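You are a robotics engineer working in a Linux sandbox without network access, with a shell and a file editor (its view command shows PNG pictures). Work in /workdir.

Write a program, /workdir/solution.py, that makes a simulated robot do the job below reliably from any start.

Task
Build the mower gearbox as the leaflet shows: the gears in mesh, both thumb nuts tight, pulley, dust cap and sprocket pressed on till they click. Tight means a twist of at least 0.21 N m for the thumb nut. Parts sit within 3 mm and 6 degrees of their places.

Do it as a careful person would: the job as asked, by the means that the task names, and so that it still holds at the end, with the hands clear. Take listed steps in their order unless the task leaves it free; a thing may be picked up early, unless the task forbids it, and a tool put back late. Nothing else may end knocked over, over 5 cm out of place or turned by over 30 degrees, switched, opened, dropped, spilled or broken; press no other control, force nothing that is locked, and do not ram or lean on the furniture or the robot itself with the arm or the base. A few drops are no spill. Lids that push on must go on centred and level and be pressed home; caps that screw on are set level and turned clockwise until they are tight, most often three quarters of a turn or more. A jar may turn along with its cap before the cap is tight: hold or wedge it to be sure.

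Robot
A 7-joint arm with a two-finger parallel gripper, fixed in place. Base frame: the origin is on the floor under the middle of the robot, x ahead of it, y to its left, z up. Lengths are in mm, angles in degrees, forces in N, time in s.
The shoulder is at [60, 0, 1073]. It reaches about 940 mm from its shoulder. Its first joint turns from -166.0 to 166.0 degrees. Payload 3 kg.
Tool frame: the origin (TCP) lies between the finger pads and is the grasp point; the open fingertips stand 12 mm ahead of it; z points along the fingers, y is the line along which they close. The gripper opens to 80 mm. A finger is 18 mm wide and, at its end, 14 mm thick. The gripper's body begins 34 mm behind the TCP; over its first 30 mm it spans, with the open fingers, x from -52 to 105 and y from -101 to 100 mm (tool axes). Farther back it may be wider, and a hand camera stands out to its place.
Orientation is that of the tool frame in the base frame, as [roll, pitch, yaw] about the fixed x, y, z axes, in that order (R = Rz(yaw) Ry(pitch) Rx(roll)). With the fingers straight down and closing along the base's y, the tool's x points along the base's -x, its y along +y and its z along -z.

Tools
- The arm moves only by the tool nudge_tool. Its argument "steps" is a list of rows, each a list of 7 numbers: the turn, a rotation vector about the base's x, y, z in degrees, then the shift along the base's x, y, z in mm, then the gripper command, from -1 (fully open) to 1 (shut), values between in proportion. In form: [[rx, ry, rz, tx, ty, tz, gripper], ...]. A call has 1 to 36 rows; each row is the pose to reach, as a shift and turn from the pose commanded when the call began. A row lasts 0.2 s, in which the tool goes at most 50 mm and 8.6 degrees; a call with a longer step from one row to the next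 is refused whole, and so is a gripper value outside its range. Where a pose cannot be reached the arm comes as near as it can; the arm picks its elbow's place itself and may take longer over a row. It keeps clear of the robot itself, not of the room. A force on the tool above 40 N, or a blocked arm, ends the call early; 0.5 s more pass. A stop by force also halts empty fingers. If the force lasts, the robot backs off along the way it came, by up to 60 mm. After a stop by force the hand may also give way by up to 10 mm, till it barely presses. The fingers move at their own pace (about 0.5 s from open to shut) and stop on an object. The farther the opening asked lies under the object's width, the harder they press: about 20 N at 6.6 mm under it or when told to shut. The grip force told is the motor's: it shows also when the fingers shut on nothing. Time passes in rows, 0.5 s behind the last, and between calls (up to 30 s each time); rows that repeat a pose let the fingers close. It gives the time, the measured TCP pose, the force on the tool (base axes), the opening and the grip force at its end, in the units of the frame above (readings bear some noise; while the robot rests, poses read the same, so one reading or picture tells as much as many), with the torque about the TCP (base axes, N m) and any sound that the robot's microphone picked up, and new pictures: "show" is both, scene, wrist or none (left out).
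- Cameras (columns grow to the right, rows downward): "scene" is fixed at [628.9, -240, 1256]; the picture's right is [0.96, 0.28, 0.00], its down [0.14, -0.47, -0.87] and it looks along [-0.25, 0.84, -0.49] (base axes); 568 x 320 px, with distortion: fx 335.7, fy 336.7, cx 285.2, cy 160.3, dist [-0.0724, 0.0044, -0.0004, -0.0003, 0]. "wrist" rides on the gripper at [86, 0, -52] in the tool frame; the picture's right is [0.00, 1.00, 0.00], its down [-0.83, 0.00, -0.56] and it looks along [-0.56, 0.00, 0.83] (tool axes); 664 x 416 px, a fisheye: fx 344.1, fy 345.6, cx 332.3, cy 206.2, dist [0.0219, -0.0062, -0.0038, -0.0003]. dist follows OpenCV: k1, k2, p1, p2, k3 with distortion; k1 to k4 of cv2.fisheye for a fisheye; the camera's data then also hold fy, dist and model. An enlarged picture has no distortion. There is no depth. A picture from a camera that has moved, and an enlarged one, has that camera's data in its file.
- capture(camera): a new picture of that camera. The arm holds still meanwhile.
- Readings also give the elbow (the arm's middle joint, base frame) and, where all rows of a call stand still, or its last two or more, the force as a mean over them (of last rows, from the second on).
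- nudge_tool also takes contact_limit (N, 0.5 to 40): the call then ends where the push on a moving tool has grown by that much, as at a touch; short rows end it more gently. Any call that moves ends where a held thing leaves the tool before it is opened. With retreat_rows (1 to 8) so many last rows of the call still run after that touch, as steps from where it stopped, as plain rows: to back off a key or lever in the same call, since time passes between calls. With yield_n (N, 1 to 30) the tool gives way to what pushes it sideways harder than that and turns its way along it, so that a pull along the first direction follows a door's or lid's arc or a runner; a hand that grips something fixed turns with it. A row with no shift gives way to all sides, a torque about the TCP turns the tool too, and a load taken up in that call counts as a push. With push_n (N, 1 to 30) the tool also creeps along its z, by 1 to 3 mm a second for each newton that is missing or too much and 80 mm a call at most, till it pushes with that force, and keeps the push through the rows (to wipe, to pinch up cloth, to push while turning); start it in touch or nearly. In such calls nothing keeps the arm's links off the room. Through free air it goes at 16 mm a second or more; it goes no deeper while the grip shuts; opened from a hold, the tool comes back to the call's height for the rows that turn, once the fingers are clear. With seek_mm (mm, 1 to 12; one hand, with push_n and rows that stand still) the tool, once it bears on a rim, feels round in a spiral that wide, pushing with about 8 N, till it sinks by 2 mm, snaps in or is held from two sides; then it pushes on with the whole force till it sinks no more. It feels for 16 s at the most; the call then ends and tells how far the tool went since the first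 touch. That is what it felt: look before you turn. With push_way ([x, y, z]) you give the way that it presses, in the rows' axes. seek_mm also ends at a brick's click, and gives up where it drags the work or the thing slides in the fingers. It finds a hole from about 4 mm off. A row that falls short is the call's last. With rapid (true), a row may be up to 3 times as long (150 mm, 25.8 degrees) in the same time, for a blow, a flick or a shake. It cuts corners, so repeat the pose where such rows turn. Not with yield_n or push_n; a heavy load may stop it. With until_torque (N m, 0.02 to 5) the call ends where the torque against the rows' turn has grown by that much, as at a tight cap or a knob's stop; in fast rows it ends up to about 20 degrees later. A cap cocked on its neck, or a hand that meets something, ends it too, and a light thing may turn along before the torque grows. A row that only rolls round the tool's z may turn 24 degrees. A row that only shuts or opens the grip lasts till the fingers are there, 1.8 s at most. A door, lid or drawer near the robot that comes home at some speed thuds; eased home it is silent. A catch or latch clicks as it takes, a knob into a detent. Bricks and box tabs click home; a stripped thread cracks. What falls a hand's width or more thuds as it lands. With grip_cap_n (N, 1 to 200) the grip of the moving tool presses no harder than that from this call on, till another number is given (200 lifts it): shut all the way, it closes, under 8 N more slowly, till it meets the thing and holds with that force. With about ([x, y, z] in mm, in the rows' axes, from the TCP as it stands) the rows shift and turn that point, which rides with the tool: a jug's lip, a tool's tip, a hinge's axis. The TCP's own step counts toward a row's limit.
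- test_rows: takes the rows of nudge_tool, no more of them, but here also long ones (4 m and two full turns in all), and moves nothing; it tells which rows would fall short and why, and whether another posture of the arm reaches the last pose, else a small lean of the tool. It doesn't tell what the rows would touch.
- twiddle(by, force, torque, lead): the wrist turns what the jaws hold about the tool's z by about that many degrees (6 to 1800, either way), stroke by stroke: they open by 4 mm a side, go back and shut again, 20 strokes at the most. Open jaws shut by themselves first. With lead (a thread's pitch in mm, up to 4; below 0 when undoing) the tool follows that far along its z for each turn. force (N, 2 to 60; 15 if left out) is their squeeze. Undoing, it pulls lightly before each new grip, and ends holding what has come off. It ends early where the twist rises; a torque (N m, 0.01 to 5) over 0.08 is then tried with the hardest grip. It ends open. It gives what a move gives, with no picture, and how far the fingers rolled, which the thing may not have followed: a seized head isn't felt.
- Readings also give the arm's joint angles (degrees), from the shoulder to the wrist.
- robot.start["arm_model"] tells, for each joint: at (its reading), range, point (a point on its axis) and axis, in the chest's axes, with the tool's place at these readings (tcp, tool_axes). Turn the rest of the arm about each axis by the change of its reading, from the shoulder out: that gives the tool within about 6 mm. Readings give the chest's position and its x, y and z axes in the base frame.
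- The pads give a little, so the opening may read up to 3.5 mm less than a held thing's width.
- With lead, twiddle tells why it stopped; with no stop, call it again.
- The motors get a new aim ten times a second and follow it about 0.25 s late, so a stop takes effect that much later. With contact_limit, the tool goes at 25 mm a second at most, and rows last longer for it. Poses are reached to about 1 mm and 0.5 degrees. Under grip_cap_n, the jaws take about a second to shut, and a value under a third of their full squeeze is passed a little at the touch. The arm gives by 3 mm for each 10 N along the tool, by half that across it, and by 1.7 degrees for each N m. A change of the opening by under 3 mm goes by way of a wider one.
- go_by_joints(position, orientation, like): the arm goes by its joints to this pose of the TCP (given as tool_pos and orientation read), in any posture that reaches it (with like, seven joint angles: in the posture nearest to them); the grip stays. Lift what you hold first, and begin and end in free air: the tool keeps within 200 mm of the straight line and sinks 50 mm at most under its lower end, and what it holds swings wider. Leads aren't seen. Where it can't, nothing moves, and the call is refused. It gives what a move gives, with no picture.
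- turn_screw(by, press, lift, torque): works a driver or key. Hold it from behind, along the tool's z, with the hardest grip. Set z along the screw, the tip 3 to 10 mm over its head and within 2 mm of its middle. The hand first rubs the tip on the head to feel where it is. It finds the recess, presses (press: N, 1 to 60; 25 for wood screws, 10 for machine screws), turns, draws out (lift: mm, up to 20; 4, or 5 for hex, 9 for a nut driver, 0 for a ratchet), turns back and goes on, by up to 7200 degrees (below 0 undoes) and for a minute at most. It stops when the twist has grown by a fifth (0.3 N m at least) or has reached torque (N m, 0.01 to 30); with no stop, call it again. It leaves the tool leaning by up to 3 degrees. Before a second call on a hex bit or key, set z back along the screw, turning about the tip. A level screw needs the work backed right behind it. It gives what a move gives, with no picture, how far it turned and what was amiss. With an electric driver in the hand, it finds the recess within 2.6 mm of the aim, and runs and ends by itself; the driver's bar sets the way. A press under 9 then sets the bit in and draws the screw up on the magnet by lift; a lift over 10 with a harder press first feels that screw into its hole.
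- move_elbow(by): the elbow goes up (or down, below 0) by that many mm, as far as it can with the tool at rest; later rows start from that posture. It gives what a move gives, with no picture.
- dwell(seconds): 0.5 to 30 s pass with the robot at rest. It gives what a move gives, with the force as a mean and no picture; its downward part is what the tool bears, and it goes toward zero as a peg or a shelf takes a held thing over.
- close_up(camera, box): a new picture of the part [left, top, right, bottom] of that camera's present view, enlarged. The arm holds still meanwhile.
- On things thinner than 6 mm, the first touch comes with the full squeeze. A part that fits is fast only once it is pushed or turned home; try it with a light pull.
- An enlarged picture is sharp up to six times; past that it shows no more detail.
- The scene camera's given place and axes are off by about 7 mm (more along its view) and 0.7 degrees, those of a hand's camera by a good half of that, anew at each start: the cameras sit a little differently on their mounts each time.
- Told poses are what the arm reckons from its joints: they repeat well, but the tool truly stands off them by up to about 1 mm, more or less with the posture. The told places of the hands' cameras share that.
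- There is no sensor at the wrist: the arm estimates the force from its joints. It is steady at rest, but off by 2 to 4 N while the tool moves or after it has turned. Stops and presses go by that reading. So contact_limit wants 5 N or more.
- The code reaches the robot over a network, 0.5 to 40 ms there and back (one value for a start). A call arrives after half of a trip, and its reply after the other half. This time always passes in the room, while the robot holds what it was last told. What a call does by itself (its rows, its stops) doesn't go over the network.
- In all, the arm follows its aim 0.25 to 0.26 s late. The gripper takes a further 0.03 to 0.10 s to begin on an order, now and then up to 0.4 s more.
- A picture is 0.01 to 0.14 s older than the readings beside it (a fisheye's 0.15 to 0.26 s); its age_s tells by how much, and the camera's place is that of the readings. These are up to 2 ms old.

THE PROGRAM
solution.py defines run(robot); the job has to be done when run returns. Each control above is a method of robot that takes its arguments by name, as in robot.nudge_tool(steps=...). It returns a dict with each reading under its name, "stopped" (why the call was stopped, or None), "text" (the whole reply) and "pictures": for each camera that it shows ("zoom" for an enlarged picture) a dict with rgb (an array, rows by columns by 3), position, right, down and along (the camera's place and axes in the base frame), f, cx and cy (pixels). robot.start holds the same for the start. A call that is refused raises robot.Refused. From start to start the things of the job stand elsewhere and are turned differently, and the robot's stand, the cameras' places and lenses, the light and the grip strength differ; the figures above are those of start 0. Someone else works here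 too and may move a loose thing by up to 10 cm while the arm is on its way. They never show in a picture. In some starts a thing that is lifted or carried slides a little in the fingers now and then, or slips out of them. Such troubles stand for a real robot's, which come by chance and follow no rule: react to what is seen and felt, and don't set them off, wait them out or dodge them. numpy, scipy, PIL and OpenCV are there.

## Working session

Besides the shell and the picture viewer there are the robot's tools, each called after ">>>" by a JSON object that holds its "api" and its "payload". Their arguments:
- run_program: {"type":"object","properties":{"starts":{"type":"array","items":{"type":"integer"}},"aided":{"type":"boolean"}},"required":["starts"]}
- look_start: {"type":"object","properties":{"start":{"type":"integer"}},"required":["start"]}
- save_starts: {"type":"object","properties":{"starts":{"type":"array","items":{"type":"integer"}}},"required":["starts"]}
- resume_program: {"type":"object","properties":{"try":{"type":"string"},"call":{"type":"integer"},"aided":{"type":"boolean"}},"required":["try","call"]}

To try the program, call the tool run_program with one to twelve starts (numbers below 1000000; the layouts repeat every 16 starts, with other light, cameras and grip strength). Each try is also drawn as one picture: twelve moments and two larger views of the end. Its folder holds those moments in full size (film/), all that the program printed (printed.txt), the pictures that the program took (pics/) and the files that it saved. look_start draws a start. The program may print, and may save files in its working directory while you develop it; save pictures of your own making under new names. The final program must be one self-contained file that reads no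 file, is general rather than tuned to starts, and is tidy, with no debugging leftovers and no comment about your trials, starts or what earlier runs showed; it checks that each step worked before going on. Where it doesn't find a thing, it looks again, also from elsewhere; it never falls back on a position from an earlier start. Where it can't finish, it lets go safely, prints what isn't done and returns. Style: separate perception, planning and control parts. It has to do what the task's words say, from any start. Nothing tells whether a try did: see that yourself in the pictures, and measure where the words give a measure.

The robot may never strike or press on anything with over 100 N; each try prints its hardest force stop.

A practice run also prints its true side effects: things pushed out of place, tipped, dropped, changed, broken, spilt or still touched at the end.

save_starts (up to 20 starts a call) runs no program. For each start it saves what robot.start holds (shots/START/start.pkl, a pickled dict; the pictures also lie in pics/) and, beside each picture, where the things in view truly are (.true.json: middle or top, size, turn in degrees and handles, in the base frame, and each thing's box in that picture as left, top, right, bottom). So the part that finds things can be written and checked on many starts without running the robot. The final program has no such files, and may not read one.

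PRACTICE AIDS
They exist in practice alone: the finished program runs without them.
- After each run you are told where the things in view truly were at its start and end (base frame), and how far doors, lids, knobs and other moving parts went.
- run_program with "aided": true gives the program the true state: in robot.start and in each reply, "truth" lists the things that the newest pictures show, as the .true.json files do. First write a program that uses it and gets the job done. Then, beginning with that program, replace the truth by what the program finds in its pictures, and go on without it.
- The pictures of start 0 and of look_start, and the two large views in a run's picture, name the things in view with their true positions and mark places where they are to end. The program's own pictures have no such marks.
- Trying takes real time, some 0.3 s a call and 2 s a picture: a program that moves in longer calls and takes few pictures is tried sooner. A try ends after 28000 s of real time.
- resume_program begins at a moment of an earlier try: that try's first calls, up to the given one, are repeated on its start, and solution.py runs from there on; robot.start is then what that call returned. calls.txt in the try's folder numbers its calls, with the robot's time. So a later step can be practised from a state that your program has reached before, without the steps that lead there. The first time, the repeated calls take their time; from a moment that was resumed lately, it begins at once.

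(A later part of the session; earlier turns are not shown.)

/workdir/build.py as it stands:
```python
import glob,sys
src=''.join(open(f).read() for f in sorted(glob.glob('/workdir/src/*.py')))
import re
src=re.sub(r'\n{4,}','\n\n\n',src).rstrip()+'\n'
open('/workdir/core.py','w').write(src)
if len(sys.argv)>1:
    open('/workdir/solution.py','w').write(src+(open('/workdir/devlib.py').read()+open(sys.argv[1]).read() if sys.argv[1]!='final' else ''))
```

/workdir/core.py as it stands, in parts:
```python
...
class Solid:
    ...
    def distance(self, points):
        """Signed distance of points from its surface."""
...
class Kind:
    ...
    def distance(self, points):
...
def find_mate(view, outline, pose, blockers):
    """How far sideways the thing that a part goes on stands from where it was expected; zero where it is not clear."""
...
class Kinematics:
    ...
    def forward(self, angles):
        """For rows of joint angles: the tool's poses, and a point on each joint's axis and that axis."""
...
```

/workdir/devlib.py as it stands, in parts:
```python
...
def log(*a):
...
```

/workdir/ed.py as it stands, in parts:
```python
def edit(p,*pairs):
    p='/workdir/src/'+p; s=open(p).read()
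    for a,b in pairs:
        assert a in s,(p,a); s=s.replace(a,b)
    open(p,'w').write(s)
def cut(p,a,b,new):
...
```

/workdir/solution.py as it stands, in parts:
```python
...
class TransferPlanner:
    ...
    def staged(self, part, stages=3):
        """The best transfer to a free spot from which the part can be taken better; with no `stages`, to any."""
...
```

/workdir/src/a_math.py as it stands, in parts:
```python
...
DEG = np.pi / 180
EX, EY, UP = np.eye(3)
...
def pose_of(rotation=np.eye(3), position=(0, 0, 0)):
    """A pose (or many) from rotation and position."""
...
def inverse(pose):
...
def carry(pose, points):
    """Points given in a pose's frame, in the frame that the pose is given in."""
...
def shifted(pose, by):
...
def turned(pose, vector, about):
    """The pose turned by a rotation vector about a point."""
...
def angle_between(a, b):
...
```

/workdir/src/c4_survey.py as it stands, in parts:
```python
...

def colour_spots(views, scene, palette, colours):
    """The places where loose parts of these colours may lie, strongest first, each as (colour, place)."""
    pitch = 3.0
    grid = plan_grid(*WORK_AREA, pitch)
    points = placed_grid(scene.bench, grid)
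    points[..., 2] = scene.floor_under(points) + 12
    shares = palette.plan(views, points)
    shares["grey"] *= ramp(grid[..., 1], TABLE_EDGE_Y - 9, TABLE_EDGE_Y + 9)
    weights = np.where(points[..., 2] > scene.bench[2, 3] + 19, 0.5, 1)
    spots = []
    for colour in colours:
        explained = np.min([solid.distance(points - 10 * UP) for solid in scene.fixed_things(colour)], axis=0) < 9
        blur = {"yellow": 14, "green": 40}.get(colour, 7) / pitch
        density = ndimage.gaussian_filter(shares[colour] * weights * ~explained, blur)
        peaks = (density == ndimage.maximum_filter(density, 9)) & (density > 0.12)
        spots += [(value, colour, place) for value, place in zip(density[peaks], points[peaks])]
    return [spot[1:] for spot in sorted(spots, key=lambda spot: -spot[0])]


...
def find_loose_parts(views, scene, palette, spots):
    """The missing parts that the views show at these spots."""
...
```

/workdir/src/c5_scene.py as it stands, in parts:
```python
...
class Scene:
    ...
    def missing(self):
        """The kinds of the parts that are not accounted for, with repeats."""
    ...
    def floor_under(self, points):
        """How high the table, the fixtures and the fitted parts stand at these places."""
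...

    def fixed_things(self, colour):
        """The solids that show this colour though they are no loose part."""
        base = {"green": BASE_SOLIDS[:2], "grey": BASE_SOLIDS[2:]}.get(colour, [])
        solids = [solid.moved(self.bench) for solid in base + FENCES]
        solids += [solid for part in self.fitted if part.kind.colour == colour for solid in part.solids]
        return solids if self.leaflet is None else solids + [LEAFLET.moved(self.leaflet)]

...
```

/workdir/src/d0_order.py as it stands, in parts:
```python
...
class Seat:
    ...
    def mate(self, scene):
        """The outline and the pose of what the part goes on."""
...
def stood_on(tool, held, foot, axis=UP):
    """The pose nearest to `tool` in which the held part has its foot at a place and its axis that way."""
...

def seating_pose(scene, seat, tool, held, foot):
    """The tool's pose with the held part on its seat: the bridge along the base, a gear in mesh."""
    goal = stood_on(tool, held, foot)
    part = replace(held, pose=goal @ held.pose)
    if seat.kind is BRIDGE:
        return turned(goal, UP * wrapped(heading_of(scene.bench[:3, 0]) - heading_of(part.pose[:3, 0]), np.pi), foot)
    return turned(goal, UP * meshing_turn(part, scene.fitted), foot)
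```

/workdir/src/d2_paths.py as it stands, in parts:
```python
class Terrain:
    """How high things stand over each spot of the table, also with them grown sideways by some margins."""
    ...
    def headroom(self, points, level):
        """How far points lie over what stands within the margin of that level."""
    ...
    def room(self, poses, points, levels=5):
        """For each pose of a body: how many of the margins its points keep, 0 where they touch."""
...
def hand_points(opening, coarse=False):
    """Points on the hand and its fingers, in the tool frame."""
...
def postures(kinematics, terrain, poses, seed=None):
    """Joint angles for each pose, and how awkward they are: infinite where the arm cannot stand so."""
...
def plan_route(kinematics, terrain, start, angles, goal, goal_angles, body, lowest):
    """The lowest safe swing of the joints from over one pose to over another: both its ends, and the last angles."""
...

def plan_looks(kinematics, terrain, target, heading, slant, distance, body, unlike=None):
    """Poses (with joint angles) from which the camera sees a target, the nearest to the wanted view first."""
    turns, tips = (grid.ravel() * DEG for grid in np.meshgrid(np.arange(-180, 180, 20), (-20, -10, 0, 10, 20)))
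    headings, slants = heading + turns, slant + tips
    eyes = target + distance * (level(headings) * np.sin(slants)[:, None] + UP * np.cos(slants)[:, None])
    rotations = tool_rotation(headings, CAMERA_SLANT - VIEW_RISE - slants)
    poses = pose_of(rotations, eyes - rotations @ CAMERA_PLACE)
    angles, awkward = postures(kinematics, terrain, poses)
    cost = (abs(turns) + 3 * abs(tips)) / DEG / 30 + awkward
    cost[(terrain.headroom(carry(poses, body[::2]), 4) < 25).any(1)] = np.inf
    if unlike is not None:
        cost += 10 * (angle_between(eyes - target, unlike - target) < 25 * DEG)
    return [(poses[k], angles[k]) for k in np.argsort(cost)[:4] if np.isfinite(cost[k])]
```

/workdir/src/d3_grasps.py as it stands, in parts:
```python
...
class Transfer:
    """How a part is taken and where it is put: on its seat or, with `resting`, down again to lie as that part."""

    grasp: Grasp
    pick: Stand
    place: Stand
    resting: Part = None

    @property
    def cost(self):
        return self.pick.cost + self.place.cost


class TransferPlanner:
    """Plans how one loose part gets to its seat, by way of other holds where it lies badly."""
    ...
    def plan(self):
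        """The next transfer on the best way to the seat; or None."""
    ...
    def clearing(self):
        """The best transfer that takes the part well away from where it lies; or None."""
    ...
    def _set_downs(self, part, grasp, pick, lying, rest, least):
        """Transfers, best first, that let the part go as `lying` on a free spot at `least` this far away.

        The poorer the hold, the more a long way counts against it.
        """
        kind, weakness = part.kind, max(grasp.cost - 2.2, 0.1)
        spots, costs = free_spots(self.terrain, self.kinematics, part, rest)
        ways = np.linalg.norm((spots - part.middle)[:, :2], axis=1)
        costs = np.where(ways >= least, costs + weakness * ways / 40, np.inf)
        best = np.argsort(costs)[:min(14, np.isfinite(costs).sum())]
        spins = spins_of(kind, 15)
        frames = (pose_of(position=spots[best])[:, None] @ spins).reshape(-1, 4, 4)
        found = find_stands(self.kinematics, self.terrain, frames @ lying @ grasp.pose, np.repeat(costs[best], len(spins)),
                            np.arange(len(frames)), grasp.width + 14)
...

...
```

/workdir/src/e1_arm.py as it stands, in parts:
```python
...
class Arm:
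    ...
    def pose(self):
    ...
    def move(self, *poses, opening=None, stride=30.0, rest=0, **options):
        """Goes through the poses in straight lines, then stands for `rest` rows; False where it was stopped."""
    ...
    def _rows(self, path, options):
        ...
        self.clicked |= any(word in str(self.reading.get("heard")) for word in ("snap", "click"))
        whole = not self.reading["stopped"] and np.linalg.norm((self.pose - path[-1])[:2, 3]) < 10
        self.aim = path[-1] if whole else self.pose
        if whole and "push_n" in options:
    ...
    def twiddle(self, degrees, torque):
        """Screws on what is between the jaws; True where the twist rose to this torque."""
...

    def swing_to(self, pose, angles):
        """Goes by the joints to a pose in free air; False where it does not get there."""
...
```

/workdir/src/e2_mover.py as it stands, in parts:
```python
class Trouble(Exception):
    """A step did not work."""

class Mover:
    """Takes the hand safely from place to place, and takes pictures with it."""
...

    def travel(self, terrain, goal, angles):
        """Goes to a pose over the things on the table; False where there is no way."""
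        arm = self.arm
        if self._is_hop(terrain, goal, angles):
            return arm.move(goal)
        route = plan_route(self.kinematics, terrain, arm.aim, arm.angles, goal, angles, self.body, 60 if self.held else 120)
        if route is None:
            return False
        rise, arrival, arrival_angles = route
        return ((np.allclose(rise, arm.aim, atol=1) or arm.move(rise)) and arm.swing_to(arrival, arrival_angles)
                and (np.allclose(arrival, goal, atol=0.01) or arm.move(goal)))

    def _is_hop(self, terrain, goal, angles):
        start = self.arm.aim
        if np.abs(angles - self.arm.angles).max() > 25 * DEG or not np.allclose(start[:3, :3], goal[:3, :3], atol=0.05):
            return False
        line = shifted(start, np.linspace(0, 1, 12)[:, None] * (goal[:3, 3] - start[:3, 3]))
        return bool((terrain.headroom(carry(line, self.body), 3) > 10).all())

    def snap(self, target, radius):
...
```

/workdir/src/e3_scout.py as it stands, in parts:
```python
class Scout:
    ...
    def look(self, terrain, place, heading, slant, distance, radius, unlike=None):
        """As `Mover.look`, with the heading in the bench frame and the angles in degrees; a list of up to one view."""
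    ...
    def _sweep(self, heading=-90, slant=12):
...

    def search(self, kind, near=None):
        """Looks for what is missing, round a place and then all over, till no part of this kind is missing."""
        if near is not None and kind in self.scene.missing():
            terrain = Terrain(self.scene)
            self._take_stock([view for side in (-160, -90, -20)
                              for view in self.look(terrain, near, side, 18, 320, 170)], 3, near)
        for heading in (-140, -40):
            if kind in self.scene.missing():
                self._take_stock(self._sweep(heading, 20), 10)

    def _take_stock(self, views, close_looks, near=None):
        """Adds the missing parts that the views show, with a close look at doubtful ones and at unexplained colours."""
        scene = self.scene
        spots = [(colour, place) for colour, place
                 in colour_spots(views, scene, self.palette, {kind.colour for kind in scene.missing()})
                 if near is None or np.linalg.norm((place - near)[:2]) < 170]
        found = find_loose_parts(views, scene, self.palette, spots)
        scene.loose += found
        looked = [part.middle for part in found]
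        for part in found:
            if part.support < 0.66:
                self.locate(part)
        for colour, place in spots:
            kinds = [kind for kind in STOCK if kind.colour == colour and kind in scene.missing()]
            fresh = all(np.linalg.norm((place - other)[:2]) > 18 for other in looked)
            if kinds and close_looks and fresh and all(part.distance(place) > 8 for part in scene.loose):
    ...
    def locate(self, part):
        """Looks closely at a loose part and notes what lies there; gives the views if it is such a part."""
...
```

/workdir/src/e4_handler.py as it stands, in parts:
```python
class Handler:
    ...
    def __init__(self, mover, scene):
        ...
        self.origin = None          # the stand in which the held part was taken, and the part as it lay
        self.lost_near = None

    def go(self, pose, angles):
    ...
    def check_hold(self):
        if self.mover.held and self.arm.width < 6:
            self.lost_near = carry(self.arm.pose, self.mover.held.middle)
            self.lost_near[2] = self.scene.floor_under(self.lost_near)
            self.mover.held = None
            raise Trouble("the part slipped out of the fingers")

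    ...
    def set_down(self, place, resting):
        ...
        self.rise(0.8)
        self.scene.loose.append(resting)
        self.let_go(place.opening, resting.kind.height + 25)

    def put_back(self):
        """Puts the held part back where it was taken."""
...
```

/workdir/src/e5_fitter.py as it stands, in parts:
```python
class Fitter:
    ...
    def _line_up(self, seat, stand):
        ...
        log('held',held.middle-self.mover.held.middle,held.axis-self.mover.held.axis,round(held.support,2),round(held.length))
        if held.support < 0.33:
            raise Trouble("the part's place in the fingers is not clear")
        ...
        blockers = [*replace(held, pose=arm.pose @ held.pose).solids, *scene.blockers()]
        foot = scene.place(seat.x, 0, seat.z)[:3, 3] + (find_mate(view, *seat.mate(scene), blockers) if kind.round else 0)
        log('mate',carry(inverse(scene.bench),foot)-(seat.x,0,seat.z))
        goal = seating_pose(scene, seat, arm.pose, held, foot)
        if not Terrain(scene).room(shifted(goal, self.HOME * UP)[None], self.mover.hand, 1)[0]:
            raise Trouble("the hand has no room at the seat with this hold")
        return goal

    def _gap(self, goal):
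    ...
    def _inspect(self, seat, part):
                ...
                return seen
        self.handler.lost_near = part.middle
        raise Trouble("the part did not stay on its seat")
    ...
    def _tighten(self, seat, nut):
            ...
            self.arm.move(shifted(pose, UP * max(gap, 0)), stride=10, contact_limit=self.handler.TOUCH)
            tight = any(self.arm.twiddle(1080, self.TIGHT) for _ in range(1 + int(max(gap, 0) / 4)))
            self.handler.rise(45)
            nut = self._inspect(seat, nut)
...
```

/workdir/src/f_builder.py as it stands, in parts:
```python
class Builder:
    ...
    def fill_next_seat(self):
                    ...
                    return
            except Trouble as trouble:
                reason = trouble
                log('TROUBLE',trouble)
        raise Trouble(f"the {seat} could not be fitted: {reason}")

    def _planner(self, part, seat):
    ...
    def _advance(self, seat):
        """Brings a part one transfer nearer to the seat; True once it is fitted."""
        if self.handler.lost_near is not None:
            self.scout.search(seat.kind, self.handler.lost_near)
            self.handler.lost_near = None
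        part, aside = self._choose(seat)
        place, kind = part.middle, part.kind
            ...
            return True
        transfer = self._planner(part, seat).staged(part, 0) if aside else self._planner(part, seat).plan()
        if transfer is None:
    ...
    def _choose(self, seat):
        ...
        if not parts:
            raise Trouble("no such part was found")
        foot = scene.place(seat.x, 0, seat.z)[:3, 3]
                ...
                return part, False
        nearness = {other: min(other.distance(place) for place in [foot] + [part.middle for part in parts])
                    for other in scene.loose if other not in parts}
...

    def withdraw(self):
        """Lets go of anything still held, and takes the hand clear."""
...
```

```bash
cd /workdir; export OMP_NUM_THREADS=1 OPENBLAS_NUM_THREADS=1; cat > /tmp/e.py <<'EOF'
import sys; sys.path.insert(0,'/workdir')
from ed import *
edit('c5_scene.py',('def fixed_things(self, colour):\n        """The solids that show this colour though they are no loose part."""','def known_things(self, colour):\n        """The solids that account for this colour."""'),
('for part in self.fitted if part.kind.colour == colour','for part in self.fitted + self.loose if part.kind.colour == colour'))
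edit('c4_survey.py',('def colour_spots(views, scene, palette, colours):\n    """The places where loose parts of these colours may lie,','def colour_spots(views, scene, palette):\n    """The places where missing parts may lie,'),
('for colour in colours:\n        explained = np.min([solid.distance(points - 10 * UP) for solid in scene.fixed_things(colour)], axis=0) < 9',
 'for colour in sorted({kind.colour for kind in scene.missing()}):\n        explained = np.min([solid.distance(points - 6 * UP) for solid in scene.known_things(colour)], axis=0) < 9'))
cut('e3_scout.py','    def search(self','        for colour, place in spots:\n            kinds','''    def search(self, kind, near=None):
        """Looks for what is missing, round a place and then all over, till no part of this kind is missing."""
        if near is not None and kind in self.scene.missing():
            terrain = Terrain(self.scene)
            self._take_stock([view for side in (-160, -90, -20)
                              for view in self.look(terrain, near, side, 18, 320, 170)], 3, near)
        for heading, slant in ((-140, 20), (-40, 20), (-90, 5)):
            if kind in self.scene.missing():
                self._take_stock(self._sweep(heading, slant), 10)

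    def _take_stock(self, views, close_looks, near=None):
        """Adds the missing parts that the views show, with a close look at doubtful ones and at unexplained colours."""
        scene, looked = self.scene, []
        for _ in range(3):
            spots = [(colour, place) for colour, place in colour_spots(views, scene, self.palette)
                     if near is None or np.linalg.norm((place - near)[:2]) < 170]
            found = find_loose_parts(views, scene, self.palette, spots)
            scene.loose += found
            looked += [part.middle for part in found]
            for part in found:
                if part.support < 0.66:
                    self.locate(part)
            if not found:
                break
''')
# carrying low and slowly
edit('d2_paths.py',('def plan_looks(','''def plan_carry(kinematics, terrain, start, angles, goal, goal_angles, body):
    """Poses on the straight way to a goal, just over what stands between; None where the arm cannot follow them."""
    count = 3 + int(max(np.linalg.norm((goal - start)[:3, 3]) / 20, np.abs(goal_angles - angles).max() / 0.12))
    seeds = np.linspace(angles, goal_angles, count)
    poses = kinematics.forward(seeds)[0]
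    poses[0], poses[-1], poses[:, :3, 3] = start, goal, np.linspace(start[:3, 3], goal[:3, 3], count)
    needed = ndimage.maximum_filter1d(poses[:, 2, 3] + 14 - terrain.headroom(carry(poses, body), 3).min(1), 3)
    needed[[0, -1]] = np.maximum(needed[[0, -1]], poses[[0, -1], 2, 3])
    poses[:, 2, 3] = np.minimum(np.maximum.accumulate(needed), np.maximum.accumulate(needed[::-1])[::-1])
    if poses[:, 2, 3].max() < max(start[2, 3], goal[2, 3]) + 130 and np.isfinite(postures(kinematics, terrain, poses, seeds)[1]).all():
        return [*poses, goal]
    return None


def plan_looks('''))
cut('e2_mover.py','    def travel(','    def _is_hop','''    def travel(self, terrain, goal, angles):
        """Goes to a pose over the things on the table, low and slowly with a part; False where there is no way."""
        arm = self.arm
        if self._is_hop(terrain, goal, angles) and not self.held:
            return arm.move(goal)
        if self.held:
            path = plan_carry(self.kinematics, terrain, arm.aim, arm.angles, goal, angles, self.body)
            if path and arm.move(*path, stride=24) and np.abs(angles - arm.angles).max() < 35 * DEG:
                return True
        for lowest in (60, 200) if self.held else (120, 250):
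            route = plan_route(self.kinematics, terrain, arm.aim, arm.angles, goal, angles, self.body, lowest)
            if route is None or self.has_lost_hold:
                return False
            rise, arrival, arrival_angles = route
            if (np.allclose(rise, arm.aim, atol=0.01) or arm.move(rise)) and arm.swing_to(arrival, arrival_angles):
                return np.allclose(arrival, goal, atol=0.01) or arm.move(goal)
        return False

''')
edit('e2_mover.py',('    def travel(','''    @property
    def has_lost_hold(self):
        return bool(self.held) and self.arm.width < 6

    def travel('''),('if self._is_hop(terrain, goal, angles) and not self.held:','if not self.held and self._is_hop(terrain, goal, angles):'))
edit('e1_arm.py',("""        whole = not self.reading["stopped"] and np.linalg.norm((self.pose - path[-1])[:2, 3]) < 10
""","""        miss = self.pose - path[-1]
        whole = (not self.reading["stopped"] and np.abs(miss[:3, :3]).max() < 0.06
                 and np.linalg.norm(miss[:2 if "push_n" in options else 3, 3]) < 8)
"""),
("    def swing_to(",'''    def wring(self, torque):
        """Grips what is between the jaws as hard as it can and turns it on a little; True where it bears this torque."""
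        start, opening = self.aim, self.opening
        self.move(turned(start, 40 * DEG * UP, start[:3, 3]))
        self.move(opening=0, rest=1)
        before, start = self.reading["moment"][2], self.aim
        self.move(*(turned(start, -angle * DEG * UP, start[:3, 3]) for angle in range(2, 41, 2)), until_torque=torque)
        borne = "torque" in str(self.reading["stopped"])
        log('wring',before,self.reading["moment"][2],round(angle_between(start[:3,0],self.pose[:3,0])/DEG,1),self.reading['grip_force'],self.reading["stopped"])
        self.move(opening=opening, rest=1)
        return borne

    def swing_to('''))
edit('e4_handler.py',('        self.lost_near = None\n','        self.lost = None            # the kind of a part that got away, and where\n'),
("""        if self.mover.held and self.arm.width < 6:
            self.lost_near = carry(self.arm.pose, self.mover.held.middle)
            self.lost_near[2] = self.scene.floor_under(self.lost_near)
            self.mover.held = None
""","""        if self.mover.has_lost_hold:
            place = carry(self.arm.pose, self.mover.held.middle)
            self.lost = self.mover.held.kind, np.r_[place[:2], self.scene.floor_under(place)]
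            self.mover.held = None
"""),
("""        self.scene.loose.append(resting)
""","""        self.scene.loose.append(resting)
        if resting.tilt > 5 * DEG:
            arm.move(opening=arm.width + 5, rest=10)
"""))
edit('e5_fitter.py',('self.handler.lost_near = part.middle','self.handler.lost = kind, part.middle'),
('held.support < 0.33','held.support < 0.22'),
("""        foot = scene.place(seat.x, 0, seat.z)[:3, 3] + (find_mate(view, *seat.mate(scene), blockers) if kind.round else 0)
        log('mate',carry(inverse(scene.bench),foot)-(seat.x,0,seat.z))
        goal = seating_pose(scene, seat, arm.pose, held, foot)
        if not Terrain(scene).room(shifted(goal, self.HOME * UP)[None], self.mover.hand, 1)[0]:
            raise Trouble("the hand has no room at the seat with this hold")
        return goal
""","""        offset = find_mate(view, *seat.mate(scene), blockers) if kind.round else np.zeros(3)
        log('mate',scene.bench[:3,:3].T@offset)
        goal = seating_pose(scene, seat, arm.pose, held)
        if not Terrain(scene).room(shifted(goal, self.HOME * UP)[None], hand_points(round(arm.width) + 6), 1)[0]:
            raise Trouble("the hand has no room at the seat with this hold")
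        return shifted(goal, offset)
"""),
("""            tight = any(self.arm.twiddle(1080, self.TIGHT) for _ in range(1 + int(max(gap, 0) / 4)))
""","""            tight = any(self.arm.twiddle(1080, self.TIGHT) | self.arm.wring(self.TIGHT) for _ in range(1 + int(max(gap, 0) / 4)))
"""))
edit('d0_order.py',('def seating_pose(scene, seat, tool, held, foot):','def seating_pose(scene, seat, tool, held):'),
('    goal = stood_on(tool, held, foot)\n','    foot = scene.place(seat.x, 0, seat.z)[:3, 3]\n    goal = stood_on(tool, held, foot)\n'))
edit('d3_grasps.py',('max(grasp.cost - 2.2, 0.1)','max(1.5 * (grasp.cost - 2), 0.1)'))
edit('f_builder.py',("""        if self.handler.lost_near is not None:
            self.scout.search(seat.kind, self.handler.lost_near)
            self.handler.lost_near = None
""","""        if self.handler.lost:
            lost, self.handler.lost = self.handler.lost, None
            self.scout.search(*lost)
"""),
(".staged(part, 0) if aside",".clearing() if aside"),
("""            except Trouble as trouble:
                reason = trouble
""","""            except Trouble as trouble:
                reason = trouble
                if isinstance(trouble, Deadlock):
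                    break
"""),
('raise Trouble("no such part was found")','raise Deadlock("no such part was found")'))
cut('f_builder.py','        nearness = {','    def withdraw','''        return self._hindrance(parts, seat) or (parts[0], False)

    def _hindrance(self, parts, seat):
        """A loose part that keeps the hand from one of these parts or from the seat, with True; or None."""
        foot = self.scene.place(seat.x, 0, seat.z)[:3, 3]
        for part in parts:
            nearness = {other: min(other.distance(foot), other.distance(part.middle))
                        for other in self.scene.loose if other is not part}
            near = [other for other in sorted(nearness, key=nearness.get) if nearness[other] < 130]
            cleared = replace(self.scene, loose=[other for other in self.scene.loose if other not in near])
            if near and TransferPlanner(self.mover.kinematics, cleared, part, pose_of(self.scene.bench[:3, :3], foot)).plan():
                return next(((other, True) for other in near if self._planner(other, seat).clearing()), None)
        return None

''')
edit('e2_mover.py',('class Mover:','class Deadlock(Trouble):\n    """A step cannot work, however often it is tried."""\n\n\nclass Mover:'))
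EOF
python3 /tmp/e.py; python3 build.py; sed -n '/def _advance/,/def _hindrance/p' src/f_builder.py
```

```text
    def _advance(self, seat):
        """Brings a part one transfer nearer to the seat; True once it is fitted."""
        if self.handler.lost:
            lost, self.handler.lost = self.handler.lost, None
            self.scout.search(*lost)
        part, aside = self._choose(seat)
        place, kind = part.middle, part.kind
        views = self.scout.locate(part)
        log('locate',part.kind.name,carry(inverse(self.scene.bench),part.middle).round(),part.middle-place,round(part.support,2),round(part.tilt/DEG),len(views))
        if not views:
            self.scout.search(kind, place)
            return False
        if not aside and seat.gap_of(self.scene, part) < (np.inf if kind in (NUT, *PRESS_ONS) else SEATED):
            self.scene.loose.remove(part)
            self.mover.arm.clicked = False
            self.fitter.secure(seat, part)
            return True
        transfer = self._planner(part, seat).clearing() if aside else self._planner(part, seat).plan()
        if transfer is None:
            raise Trouble("there is no way to take the part")
        log('transfer',round(transfer.grasp.lean/DEG),transfer.grasp.width,transfer.grasp.pose[:3,3],round(transfer.pick.cost,1),round(transfer.place.cost,1),transfer.resting and round(transfer.resting.tilt/DEG))
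        self.handler.take(part, transfer, views)
        if transfer.resting:
            self.handler.set_down(transfer.place, transfer.resting)
            return False
        self.fitter.secure(seat, self.fitter.place(seat, transfer.place))
        return True

    def _choose(self, seat):
        """The part to take next, and whether it is only in the way of the one that is wanted."""
        scene = self.scene
        if all(part.kind is not seat.kind for part in scene.loose):
            self.scout.search(seat.kind)
        parts = [part for part in scene.loose if part.kind is seat.kind]
        if not parts:
            raise Deadlock("no such part was found")
        foot = scene.place(seat.x, 0, seat.z)[:3, 3]
        for part in parts:
            if part.distance(foot) < 40:
                return part, False
        planners = {part: self._planner(part, seat) for part in parts}
        direct = {part: planners[part].direct(part) for part in parts}
        for part in sorted(parts, key=lambda part: direct[part].cost if direct[part] else 50 + part.tilt):
            if direct[part] or planners[part].plan():
                return part, False
        return self._hindrance(parts, seat) or (parts[0], False)

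    def _hindrance(self, parts, seat):
```

```bash
cd /workdir && ls && wc -l src/* && cat mk.sh && cat dev3.py
```

```text
ba.py
base0.py
build.py
core.py
core0.py
dev1.py
dev2.py
dev3.py
dev_collect.py
devlib.py
ed.py
mk.sh
mont.py
off.py
ortho.py
pics
prof.py
runs
shots
solution.py
src
start0
stats.py
t1.py
t10.py
t11.py
t12.py
t13.py
t14.py
t15.py
t16.py
t17.py
t18.py
t19.py
t2.py
t20.py
t21.py
t3.py
t4.py
t5.py
t6.py
t7.py
t8.py
t9.py
v
    98 src/a_math.py
   347 src/b_models.py
   121 src/c1_views.py
   185 src/c2_edges.py
   116 src/c3_parts.py
   147 src/c4_survey.py
    63 src/c5_scene.py
    77 src/d0_order.py
    56 src/d1_kin.py
   114 src/d2_paths.py
   257 src/d3_grasps.py
    97 src/e1_arm.py
    78 src/e2_mover.py
   122 src/e3_scout.py
    87 src/e4_handler.py
   153 src/e5_fitter.py
   120 src/f_builder.py
  2238 total
#!/bin/bash
# mk.sh devfile [run state] ; STOP env
cd /workdir; python3 build.py $1
R=None; if [ -n "$2" ]; then f=$(ls /workdir/runs/$2*/state_$3.pkl); R="'$f'"; python3 -c "import pickle;print('call',pickle.load(open('$f','rb'))[0])"; fi
echo "RESUME=$R; STOP=${STOP:-99}; ORDER=${ORDER:-None}" >> solution.py; python3 -c "import solution"
def run(robot):
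    global ROBOT
    fresh='arm_model' in robot.start and robot.start['time']<1
    ROBOT=robot=Wrapped(robot); keep_views(); t=time.process_time()
    if not fresh:
        b=load_state(RESUME); b.mover.arm.__dict__.setdefault('clicked',False)
        b.handler=Handler(b.mover,b.scene); b.fitter=Fitter(b.handler,b.scout)
        pass
    else:
        b=Builder(robot); b.prepare(); save_state('explored',b); log('missing',[k.name for k in b.scene.missing()])
    robot.B=b.scene.bench
    if ORDER and fresh: b.to_do=[b.to_do[k] for k in ORDER]
    try:
        while b.to_do and len(b.scene.fitted)<STOP:
            log('=====',b.to_do[0]); b.fill_next_seat(); save_state(f'done{len(b.scene.fitted)}',b)
    except Trouble as e: print('TROUBLE',e)
    b.withdraw()
    print('fitted',len(b.scene.fitted),'cpu',round(time.process_time()-t))
```

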